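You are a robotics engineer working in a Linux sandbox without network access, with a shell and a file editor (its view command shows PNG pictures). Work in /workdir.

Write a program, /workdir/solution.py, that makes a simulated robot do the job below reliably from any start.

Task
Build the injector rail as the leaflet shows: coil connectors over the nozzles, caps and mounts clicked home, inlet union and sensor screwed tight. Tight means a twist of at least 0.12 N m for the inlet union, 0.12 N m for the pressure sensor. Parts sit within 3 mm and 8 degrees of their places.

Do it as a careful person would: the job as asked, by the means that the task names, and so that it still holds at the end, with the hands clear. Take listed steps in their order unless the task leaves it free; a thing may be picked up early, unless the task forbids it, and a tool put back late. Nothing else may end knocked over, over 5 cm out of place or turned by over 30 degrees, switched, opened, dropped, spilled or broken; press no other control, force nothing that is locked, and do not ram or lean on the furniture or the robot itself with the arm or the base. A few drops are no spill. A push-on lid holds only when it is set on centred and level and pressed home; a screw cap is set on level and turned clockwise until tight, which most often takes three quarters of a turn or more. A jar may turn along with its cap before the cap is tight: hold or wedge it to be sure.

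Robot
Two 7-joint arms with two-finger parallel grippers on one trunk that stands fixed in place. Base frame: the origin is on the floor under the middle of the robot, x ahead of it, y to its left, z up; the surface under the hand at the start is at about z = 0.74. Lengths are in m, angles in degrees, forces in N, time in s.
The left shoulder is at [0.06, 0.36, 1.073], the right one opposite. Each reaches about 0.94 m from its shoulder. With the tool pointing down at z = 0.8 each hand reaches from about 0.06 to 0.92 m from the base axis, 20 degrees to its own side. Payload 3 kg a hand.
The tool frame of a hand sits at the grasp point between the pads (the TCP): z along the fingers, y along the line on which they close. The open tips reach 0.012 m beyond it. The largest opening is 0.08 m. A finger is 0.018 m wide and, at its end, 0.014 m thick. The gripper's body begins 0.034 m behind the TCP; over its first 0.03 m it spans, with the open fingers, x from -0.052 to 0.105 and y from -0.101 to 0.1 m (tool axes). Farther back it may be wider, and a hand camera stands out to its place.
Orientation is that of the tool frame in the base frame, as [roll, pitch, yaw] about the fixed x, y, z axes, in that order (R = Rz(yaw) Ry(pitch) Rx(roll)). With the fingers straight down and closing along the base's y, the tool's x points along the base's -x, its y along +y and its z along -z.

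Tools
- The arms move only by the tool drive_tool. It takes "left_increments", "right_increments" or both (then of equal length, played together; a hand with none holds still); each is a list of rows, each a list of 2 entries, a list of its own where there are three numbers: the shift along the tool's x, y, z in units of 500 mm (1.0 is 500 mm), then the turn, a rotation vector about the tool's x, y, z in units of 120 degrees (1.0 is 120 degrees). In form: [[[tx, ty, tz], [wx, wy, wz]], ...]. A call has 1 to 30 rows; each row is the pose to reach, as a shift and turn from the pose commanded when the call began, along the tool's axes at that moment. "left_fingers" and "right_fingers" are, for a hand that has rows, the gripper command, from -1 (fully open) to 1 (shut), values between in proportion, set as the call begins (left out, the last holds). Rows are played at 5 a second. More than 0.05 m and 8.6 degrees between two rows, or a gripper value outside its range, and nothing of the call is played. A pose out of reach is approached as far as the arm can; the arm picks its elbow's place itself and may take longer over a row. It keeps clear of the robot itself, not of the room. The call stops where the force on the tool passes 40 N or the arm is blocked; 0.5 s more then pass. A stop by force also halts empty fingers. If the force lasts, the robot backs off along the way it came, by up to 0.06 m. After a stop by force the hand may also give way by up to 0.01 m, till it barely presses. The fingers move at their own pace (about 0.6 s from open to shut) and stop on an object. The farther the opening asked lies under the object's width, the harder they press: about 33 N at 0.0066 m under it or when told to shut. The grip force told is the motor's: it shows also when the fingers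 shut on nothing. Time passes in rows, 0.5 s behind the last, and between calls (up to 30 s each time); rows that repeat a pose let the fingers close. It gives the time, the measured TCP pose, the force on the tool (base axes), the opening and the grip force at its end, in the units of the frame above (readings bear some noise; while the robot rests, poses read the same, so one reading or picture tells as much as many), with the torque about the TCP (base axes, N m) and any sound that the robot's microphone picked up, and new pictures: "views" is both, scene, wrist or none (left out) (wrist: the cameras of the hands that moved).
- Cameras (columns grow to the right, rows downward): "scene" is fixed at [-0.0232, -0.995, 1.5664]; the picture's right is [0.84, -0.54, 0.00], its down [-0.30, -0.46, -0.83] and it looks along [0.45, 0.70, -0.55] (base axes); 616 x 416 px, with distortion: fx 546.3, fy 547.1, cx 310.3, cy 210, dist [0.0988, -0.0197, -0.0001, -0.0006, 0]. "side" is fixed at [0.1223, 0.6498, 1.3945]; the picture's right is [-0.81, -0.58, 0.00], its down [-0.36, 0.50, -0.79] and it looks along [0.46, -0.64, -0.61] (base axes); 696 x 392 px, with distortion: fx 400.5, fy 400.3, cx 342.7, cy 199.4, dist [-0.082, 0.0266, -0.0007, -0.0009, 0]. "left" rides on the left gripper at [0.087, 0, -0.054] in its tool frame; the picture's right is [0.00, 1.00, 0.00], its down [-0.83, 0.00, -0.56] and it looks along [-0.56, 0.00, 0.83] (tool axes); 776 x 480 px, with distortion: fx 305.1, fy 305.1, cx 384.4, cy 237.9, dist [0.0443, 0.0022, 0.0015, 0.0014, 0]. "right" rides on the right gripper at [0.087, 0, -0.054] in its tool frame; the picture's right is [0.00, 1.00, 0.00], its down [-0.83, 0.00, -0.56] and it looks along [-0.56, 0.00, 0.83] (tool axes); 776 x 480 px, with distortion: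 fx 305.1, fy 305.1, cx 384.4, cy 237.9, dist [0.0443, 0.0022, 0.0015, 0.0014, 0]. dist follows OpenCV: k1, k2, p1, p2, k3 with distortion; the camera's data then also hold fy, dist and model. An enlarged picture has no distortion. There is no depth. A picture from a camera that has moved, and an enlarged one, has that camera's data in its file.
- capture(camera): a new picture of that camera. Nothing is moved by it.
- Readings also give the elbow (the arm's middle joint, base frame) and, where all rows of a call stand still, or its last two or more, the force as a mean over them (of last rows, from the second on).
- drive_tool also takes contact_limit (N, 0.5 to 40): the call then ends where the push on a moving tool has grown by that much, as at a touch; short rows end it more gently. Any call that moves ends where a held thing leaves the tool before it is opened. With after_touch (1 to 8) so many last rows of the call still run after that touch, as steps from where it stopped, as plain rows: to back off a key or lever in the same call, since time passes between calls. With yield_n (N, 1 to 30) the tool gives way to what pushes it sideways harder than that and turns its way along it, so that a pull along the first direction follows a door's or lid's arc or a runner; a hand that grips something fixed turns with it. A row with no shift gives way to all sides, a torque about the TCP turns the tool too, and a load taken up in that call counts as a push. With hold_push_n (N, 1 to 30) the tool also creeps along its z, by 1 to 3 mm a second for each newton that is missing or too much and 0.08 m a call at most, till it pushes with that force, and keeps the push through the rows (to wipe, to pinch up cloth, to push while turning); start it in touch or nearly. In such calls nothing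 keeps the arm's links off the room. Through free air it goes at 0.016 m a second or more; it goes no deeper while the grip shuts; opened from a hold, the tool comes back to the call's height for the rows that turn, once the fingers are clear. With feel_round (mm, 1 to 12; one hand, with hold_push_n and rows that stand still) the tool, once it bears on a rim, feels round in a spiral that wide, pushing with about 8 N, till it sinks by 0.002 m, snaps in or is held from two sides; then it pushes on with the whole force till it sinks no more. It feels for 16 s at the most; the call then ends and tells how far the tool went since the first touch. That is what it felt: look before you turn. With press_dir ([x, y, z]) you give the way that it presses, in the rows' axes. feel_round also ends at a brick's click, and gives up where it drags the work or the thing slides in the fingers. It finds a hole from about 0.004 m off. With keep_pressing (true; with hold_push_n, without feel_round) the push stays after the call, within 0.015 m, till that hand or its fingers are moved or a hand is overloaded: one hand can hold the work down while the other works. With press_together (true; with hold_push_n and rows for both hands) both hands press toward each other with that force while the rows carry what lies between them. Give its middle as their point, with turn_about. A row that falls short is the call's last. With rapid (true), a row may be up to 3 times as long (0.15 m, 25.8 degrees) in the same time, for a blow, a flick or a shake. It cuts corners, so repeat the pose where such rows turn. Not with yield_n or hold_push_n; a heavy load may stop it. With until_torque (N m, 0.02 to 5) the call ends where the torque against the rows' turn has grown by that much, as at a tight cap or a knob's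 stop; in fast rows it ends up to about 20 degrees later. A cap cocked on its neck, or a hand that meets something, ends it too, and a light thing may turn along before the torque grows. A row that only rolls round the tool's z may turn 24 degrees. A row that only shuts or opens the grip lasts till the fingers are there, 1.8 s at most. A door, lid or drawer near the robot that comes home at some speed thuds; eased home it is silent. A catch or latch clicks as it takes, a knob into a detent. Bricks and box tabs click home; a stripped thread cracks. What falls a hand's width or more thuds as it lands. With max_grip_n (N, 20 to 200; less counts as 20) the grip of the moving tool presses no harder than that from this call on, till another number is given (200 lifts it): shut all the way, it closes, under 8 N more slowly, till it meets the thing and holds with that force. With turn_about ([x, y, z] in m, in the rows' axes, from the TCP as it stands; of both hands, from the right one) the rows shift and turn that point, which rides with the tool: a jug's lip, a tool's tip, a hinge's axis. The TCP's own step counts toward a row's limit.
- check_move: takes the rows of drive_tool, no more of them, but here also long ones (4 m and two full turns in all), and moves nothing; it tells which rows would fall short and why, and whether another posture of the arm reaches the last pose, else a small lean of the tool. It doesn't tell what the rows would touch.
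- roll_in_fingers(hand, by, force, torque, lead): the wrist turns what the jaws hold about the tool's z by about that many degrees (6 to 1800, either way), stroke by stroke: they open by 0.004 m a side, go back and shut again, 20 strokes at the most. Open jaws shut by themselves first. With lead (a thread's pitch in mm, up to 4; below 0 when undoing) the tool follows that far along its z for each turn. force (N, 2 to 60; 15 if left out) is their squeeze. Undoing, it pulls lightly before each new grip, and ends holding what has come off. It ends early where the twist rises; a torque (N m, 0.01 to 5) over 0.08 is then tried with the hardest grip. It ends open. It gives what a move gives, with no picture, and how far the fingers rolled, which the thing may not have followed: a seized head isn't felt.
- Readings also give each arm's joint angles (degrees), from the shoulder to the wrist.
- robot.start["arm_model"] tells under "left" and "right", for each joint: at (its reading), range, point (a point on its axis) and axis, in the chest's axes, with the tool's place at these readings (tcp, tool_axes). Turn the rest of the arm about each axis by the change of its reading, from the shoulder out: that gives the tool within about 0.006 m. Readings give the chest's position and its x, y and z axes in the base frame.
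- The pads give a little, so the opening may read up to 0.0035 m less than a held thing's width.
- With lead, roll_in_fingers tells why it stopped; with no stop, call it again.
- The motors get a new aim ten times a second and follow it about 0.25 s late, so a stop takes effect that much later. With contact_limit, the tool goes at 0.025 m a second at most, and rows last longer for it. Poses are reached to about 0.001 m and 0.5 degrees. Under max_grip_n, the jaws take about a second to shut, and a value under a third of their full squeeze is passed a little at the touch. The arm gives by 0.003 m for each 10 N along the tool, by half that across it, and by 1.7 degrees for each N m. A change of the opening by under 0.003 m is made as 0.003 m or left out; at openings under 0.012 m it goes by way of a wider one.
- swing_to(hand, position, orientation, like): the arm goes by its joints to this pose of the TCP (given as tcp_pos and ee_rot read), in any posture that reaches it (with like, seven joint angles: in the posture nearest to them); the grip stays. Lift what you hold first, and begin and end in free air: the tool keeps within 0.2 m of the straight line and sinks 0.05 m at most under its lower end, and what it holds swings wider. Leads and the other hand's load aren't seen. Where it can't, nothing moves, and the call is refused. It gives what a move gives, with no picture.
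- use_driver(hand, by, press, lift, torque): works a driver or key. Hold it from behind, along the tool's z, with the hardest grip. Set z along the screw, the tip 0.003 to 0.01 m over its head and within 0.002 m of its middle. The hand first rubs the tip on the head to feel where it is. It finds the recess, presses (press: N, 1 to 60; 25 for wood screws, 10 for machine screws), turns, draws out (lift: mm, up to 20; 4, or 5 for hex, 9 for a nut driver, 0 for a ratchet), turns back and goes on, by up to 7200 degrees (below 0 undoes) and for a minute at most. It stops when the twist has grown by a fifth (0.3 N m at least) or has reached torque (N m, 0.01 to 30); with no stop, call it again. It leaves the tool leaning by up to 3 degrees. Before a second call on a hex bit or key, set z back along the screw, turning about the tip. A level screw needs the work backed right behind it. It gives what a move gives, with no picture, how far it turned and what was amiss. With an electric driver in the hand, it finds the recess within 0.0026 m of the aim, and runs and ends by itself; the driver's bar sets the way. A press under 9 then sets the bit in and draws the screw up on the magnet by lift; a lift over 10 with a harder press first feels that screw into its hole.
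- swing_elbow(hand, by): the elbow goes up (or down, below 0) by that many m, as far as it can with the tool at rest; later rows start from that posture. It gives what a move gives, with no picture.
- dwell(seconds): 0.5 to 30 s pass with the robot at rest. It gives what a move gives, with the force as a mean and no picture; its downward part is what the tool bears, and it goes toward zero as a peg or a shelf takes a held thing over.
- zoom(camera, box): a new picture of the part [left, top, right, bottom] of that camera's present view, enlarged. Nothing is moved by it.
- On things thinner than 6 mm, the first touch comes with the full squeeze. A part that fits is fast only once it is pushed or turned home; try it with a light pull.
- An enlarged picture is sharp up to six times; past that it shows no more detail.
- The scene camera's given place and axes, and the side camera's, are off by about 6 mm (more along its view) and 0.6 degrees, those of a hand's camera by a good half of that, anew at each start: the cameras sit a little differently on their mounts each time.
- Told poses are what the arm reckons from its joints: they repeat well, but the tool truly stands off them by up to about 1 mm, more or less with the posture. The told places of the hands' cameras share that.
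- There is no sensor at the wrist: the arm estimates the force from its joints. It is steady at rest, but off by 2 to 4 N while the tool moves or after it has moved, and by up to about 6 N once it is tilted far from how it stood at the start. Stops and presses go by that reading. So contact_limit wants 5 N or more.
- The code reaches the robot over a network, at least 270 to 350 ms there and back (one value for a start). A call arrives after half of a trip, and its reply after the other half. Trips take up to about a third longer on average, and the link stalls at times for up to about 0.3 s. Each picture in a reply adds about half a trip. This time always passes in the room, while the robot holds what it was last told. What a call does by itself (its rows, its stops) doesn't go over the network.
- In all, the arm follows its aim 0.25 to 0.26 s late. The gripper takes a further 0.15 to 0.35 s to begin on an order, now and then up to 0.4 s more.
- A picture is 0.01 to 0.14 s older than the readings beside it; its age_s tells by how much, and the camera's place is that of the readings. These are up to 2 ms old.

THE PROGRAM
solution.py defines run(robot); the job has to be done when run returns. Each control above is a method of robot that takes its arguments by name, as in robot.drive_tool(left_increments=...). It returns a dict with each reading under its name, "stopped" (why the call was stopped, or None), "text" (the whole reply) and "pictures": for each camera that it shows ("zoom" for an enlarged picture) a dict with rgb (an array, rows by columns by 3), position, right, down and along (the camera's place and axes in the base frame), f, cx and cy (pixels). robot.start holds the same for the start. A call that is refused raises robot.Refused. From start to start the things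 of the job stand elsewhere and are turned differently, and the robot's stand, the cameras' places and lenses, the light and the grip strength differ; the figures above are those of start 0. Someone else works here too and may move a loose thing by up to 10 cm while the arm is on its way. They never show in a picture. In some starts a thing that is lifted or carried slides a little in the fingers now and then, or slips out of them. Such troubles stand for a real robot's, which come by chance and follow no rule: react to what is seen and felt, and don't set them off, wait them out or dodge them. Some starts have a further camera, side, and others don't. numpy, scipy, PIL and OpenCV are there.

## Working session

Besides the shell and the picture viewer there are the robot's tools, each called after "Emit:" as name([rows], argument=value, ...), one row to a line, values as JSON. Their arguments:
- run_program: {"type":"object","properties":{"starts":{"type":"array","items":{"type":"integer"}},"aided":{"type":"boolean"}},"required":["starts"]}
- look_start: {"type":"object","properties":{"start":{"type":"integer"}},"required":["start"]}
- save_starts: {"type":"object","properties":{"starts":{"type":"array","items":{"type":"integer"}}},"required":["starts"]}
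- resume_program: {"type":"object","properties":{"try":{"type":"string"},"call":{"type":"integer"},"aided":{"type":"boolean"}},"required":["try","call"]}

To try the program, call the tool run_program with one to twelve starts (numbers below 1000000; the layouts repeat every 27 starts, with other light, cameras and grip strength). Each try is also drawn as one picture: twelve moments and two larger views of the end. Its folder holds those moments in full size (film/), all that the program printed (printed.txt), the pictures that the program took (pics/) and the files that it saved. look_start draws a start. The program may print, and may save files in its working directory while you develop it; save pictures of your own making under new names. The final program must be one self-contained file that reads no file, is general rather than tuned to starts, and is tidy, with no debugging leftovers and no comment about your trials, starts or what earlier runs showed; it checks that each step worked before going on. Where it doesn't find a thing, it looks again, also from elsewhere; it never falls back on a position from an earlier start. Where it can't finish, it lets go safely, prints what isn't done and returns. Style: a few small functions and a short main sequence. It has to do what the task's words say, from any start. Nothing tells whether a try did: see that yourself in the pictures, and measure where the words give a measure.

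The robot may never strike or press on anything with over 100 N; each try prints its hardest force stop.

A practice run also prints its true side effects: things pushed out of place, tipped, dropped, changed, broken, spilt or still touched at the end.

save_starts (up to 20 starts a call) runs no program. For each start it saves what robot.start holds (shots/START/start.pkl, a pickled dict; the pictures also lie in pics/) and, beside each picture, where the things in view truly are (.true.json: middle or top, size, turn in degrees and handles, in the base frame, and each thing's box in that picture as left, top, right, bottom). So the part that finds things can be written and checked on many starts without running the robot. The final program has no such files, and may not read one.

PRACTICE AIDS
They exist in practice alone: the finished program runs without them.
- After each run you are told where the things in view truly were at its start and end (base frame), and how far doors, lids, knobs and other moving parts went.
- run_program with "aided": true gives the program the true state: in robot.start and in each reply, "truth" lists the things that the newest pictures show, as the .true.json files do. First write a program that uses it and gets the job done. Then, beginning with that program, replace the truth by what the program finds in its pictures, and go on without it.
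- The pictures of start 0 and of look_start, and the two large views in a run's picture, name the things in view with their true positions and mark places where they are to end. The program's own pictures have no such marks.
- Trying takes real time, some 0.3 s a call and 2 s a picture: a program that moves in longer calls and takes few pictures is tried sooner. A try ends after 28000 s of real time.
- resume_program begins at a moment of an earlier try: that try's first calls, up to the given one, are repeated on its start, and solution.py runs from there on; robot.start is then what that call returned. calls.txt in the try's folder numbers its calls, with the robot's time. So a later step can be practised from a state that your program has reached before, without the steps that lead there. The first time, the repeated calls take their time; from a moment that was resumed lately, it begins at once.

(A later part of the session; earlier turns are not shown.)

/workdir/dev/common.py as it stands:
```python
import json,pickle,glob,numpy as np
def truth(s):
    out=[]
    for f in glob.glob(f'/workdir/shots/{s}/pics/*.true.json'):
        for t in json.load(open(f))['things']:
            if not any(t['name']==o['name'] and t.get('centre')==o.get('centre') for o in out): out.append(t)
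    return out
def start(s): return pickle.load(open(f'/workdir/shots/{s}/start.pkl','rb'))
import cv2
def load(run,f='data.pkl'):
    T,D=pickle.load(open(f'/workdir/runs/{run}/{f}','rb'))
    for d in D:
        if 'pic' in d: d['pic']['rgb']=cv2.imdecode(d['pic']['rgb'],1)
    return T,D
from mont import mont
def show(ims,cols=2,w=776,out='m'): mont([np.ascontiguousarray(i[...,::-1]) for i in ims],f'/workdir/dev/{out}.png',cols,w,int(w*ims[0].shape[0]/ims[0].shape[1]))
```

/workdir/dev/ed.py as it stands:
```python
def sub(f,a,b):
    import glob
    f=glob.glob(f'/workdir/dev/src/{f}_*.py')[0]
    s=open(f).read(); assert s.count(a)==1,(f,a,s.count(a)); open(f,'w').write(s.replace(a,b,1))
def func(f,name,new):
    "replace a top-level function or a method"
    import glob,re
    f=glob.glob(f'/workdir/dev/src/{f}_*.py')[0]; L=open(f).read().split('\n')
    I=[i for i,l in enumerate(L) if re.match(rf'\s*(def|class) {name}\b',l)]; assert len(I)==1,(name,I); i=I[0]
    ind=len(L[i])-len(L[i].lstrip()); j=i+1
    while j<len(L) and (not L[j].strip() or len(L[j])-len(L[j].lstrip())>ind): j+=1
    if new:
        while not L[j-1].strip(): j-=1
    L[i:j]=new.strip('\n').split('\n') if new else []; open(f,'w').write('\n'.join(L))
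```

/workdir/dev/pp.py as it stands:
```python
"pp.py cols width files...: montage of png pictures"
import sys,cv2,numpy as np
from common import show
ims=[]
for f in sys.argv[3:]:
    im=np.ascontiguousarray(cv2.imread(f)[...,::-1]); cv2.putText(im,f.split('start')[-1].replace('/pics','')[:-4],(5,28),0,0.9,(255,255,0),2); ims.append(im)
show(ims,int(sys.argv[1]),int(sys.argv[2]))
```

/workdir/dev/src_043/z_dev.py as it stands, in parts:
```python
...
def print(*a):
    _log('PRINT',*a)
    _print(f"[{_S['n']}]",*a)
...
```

View /workdir/dev/m.png

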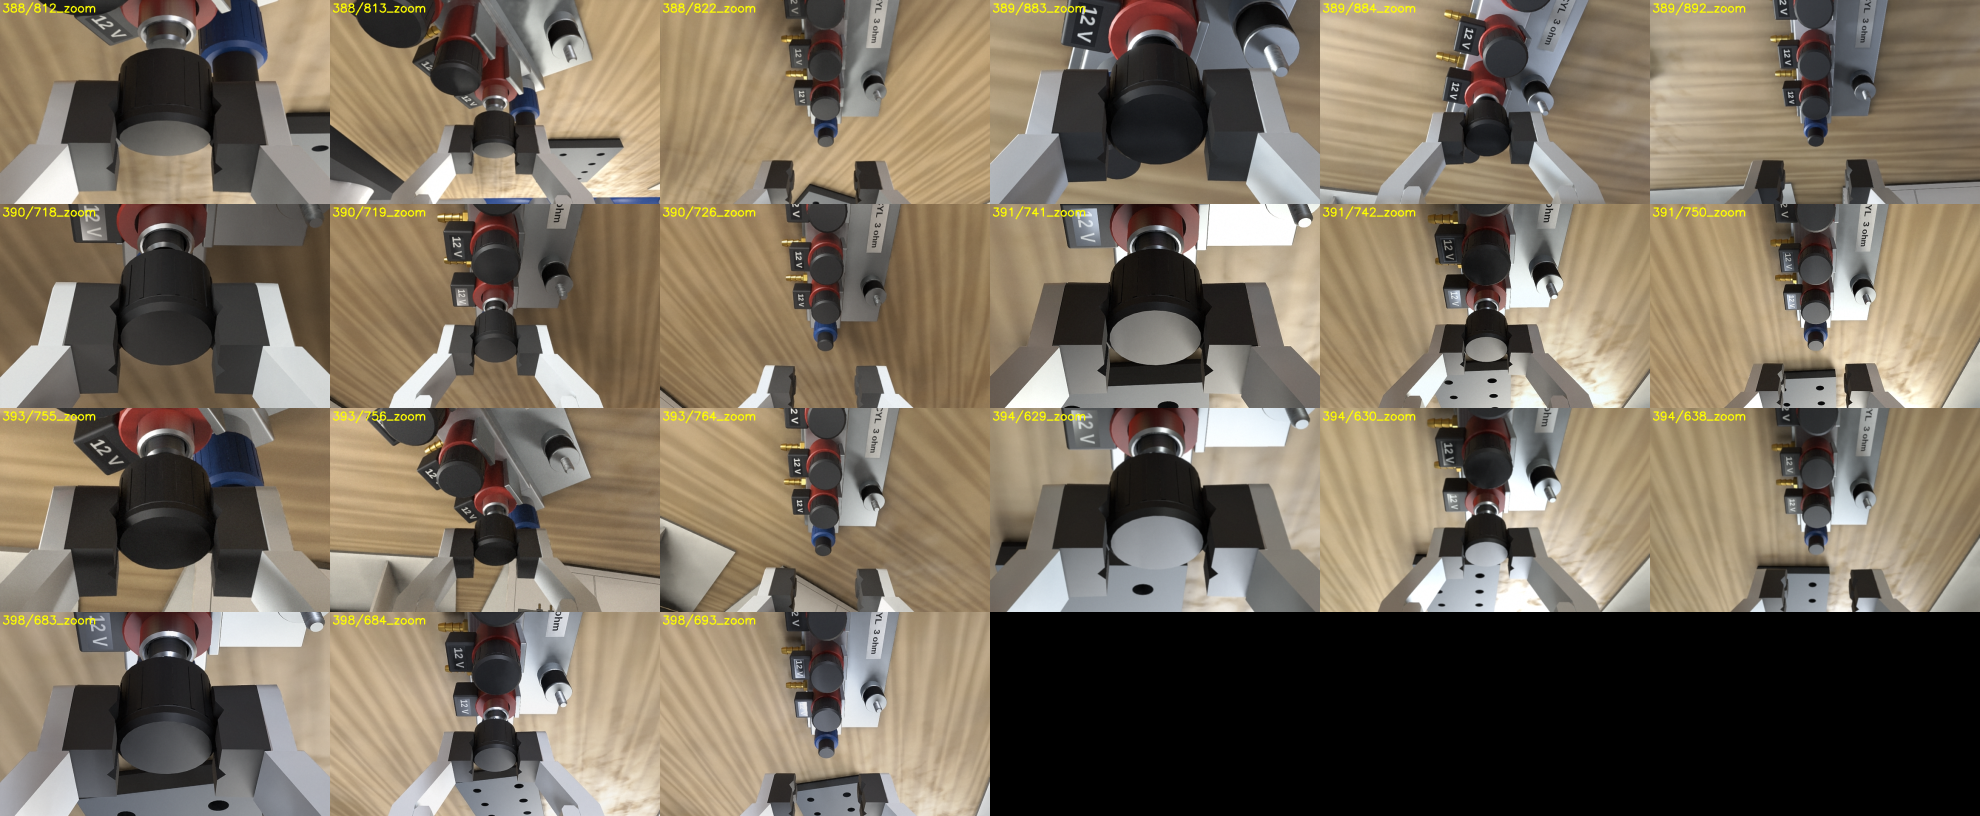

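```bash
cd /workdir/dev; cat e_047.py | head -30 | cut -c1-260; python - <<'E'
import cv2,numpy as np
for s in (388,):
    im=cv2.imread(f'../runs/047_start{s}/film.png'); print(im.shape)
import glob
for s in (388,389,390,391,393,394,398):
    f=sorted(glob.glob(f'../runs/047_start{s}/film/*'))[-1]; print(f,cv2.imread(f).shape)
ims=[]
for s in (388,389,390,391,393,394,398):
    im=cv2.imread(f'../runs/047_start{s}/film.png')[600:].copy(); cv2.putText(im,str(s),(30,30),0,1,(0,255,255),2); ims.append(cv2.resize(im,(992,310),interpolation=cv2.INTER_AREA))
ims.append(np.zeros_like(ims[0]))
cv2.imwrite('ends047.png',np.vstack([np.hstack(ims[i:i+2]) for i in range(0,8,2)]))
E
grep -n "def inspect" -A45 ../solution.py | head -90
```

```text
from ed import *
sub('d','''        """Presses slowly and firmly down onto a pose. Tells whether the full force was reached there."""
        return bool(self.drive(moved(home, -15 * Z), step=1, contact_limit=29)) and near(self.tool, home, 3)
''','''        """Presses slowly down onto a pose, harder if nothing clicks. Tells whether it clicked or bore firmly there."""
        for force in 15, 29:
            stopped = self.drive(moved(home, -15 * Z), step=1, contact_limit=force)
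            if self.clicked:
                return True
        return bool(stopped) and near(self.tool, home, 3)
''')
sub('g','''    return arm.press(home) or arm.clicked
''','''    return arm.press(home)
''')
(1000, 1280, 3)
../runs/047_start388/film/11_1767s.png (400, 640, 3)
../runs/047_start389/film/11_1984s.png (400, 640, 3)
../runs/047_start390/film/11_1560s.png (400, 640, 3)
../runs/047_start391/film/11_1632s.png (400, 640, 3)
../runs/047_start393/film/11_1647s.png (400, 640, 3)
../runs/047_start394/film/11_1417s.png (400, 640, 3)
../runs/047_start398/film/11_1579s.png (400, 640, 3)
1663:def inspect(bench, seat):
1664-    """Looks whether a part sits in its seat as it should, and takes hold of it again if it is not fast."""
1665-    kind = seat.kind
1666-    if not (visit := best_pick([seat], lambda seat: seat_visits(bench, seat))):
1667-        raise Setback(f"the seat of the {kind.name} is out of reach")
1668-    _, arm, tool, opening = visit
1669-    hold = inv(bench.rail.at) @ tool
1670-    go_over(bench, arm, tool)
1671-    sight_rail(bench, arm, seat.mouth, 80)
1672-    seated = bench.seated(seat)
1673-    view = bench.look(arm, apply(bench.rail.at, seat.mouth), 80, but=seat)
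1674-    view.screens = [screen for screen in view.screens if screen[0] is not RAIL.shape]
1675-    seat.filled = presence(view, bench.rail, seated) > 0.08 or seat.fastened
1676-    if not seat.filled:
1677-        raise Setback(f"the {kind.name} is not in its seat")
1678-    if kind is COIL:
1679-        guesses = [seated.at @ pose(turn=turn * Z) for turn in range(0, 360, 10)]
1680-        at = fit(view, kind.shape, guesses, 1, (0.3, 0.3, 1, 0.5, 0.5, 6))[1]
1681-        if not near(at, seated.at, 3, 5):
1682-            seat.filled = False
1683-            bench.loose.append(Thing(kind, at, level=at[2, 3]))
1684-            raise Setback("the coil sits askew")
1685-    seat.checked = seat.fastened or kind.joint == "loose"
1686-    if kind.joint == "click" and not seat.fastened:
1687-        seat.fastened = press_top(arm, seat, bench.rail.at @ hold)
1688-    elif kind.joint == "screw" and not seat.spun:
1689-        take(arm, seated, bench.rail.at @ hold, opening)
1690-        fasten(bench, arm, seat)
1691-    elif kind.joint == "screw" and not seat.fastened:
1692-        tighten(bench, arm, seat)
1693-
1694-
1695-def advance(bench, seat):
1696-    """Takes the next step toward a finished seat."""
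1697-    arm = next((arm for arm in bench.arms if arm.held), None)
1698-    if arm and (seat.filled or arm.held.kind is not seat.kind):
1699-        set_down(bench, arm)
1700-    elif arm and seat_pose(bench, arm, seat, arm.held):
1701-        insert(bench, arm, seat)
1702-    elif arm and can_hand_over(bench, arm, seat):
1703-        hand_over(bench, arm, seat)
1704-    elif arm:
1705-        set_down(bench, arm, suits=lambda thing: any(direct_picks(bench, thing, seat)))
1706-    elif slide := rail_slide(bench):
1707-        draw_rail_near(bench, *slide)
1708-    elif seat.filled:
```

View /workdir/dev/ends047.png

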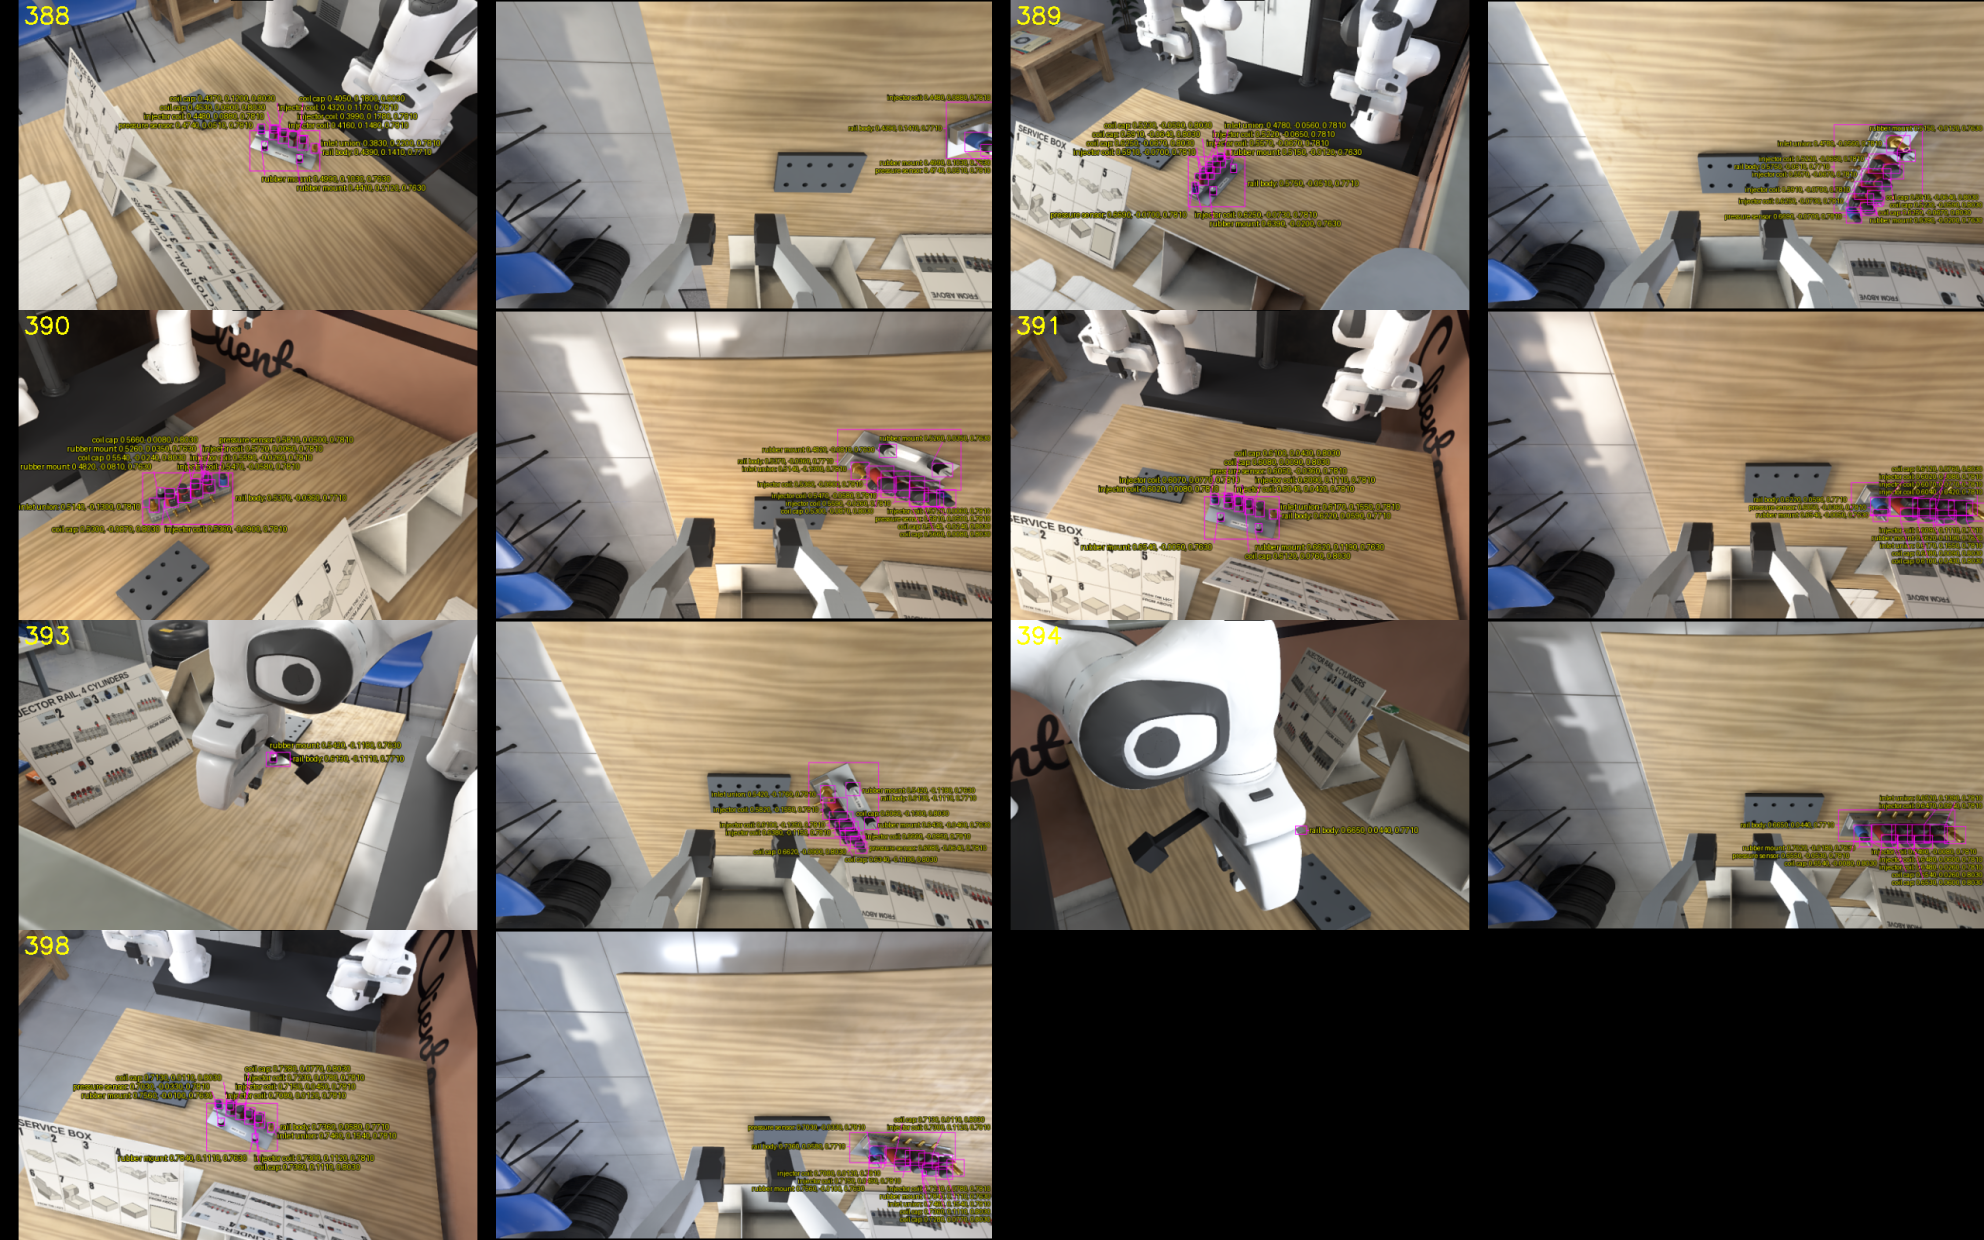

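```bash
cd /workdir/dev; fs=""; for s in 391 393 394; do for f in $(ls ../runs/047_start$s/pics/*_zoom.png | sort -V | tail -30 | head -16); do fs="$fs $f"; done; done; python pp.py 8 248 $fs
```

```text
(no output)
```

View /workdir/dev/m.png

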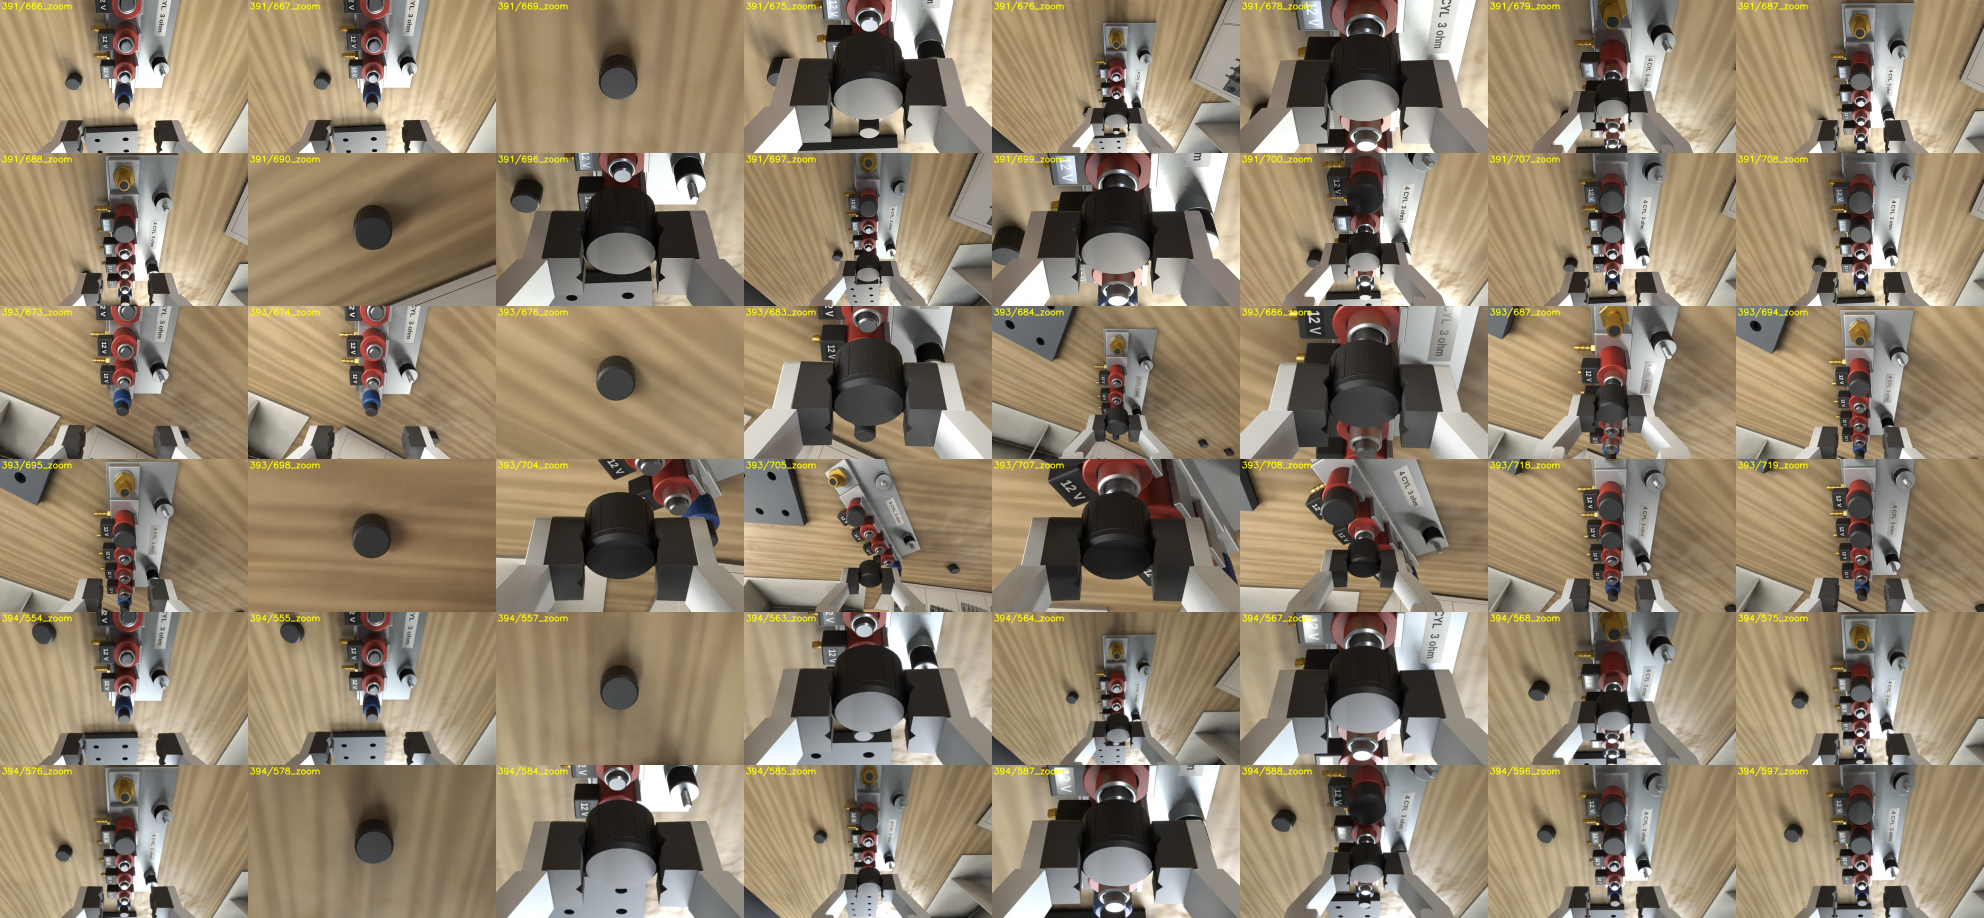

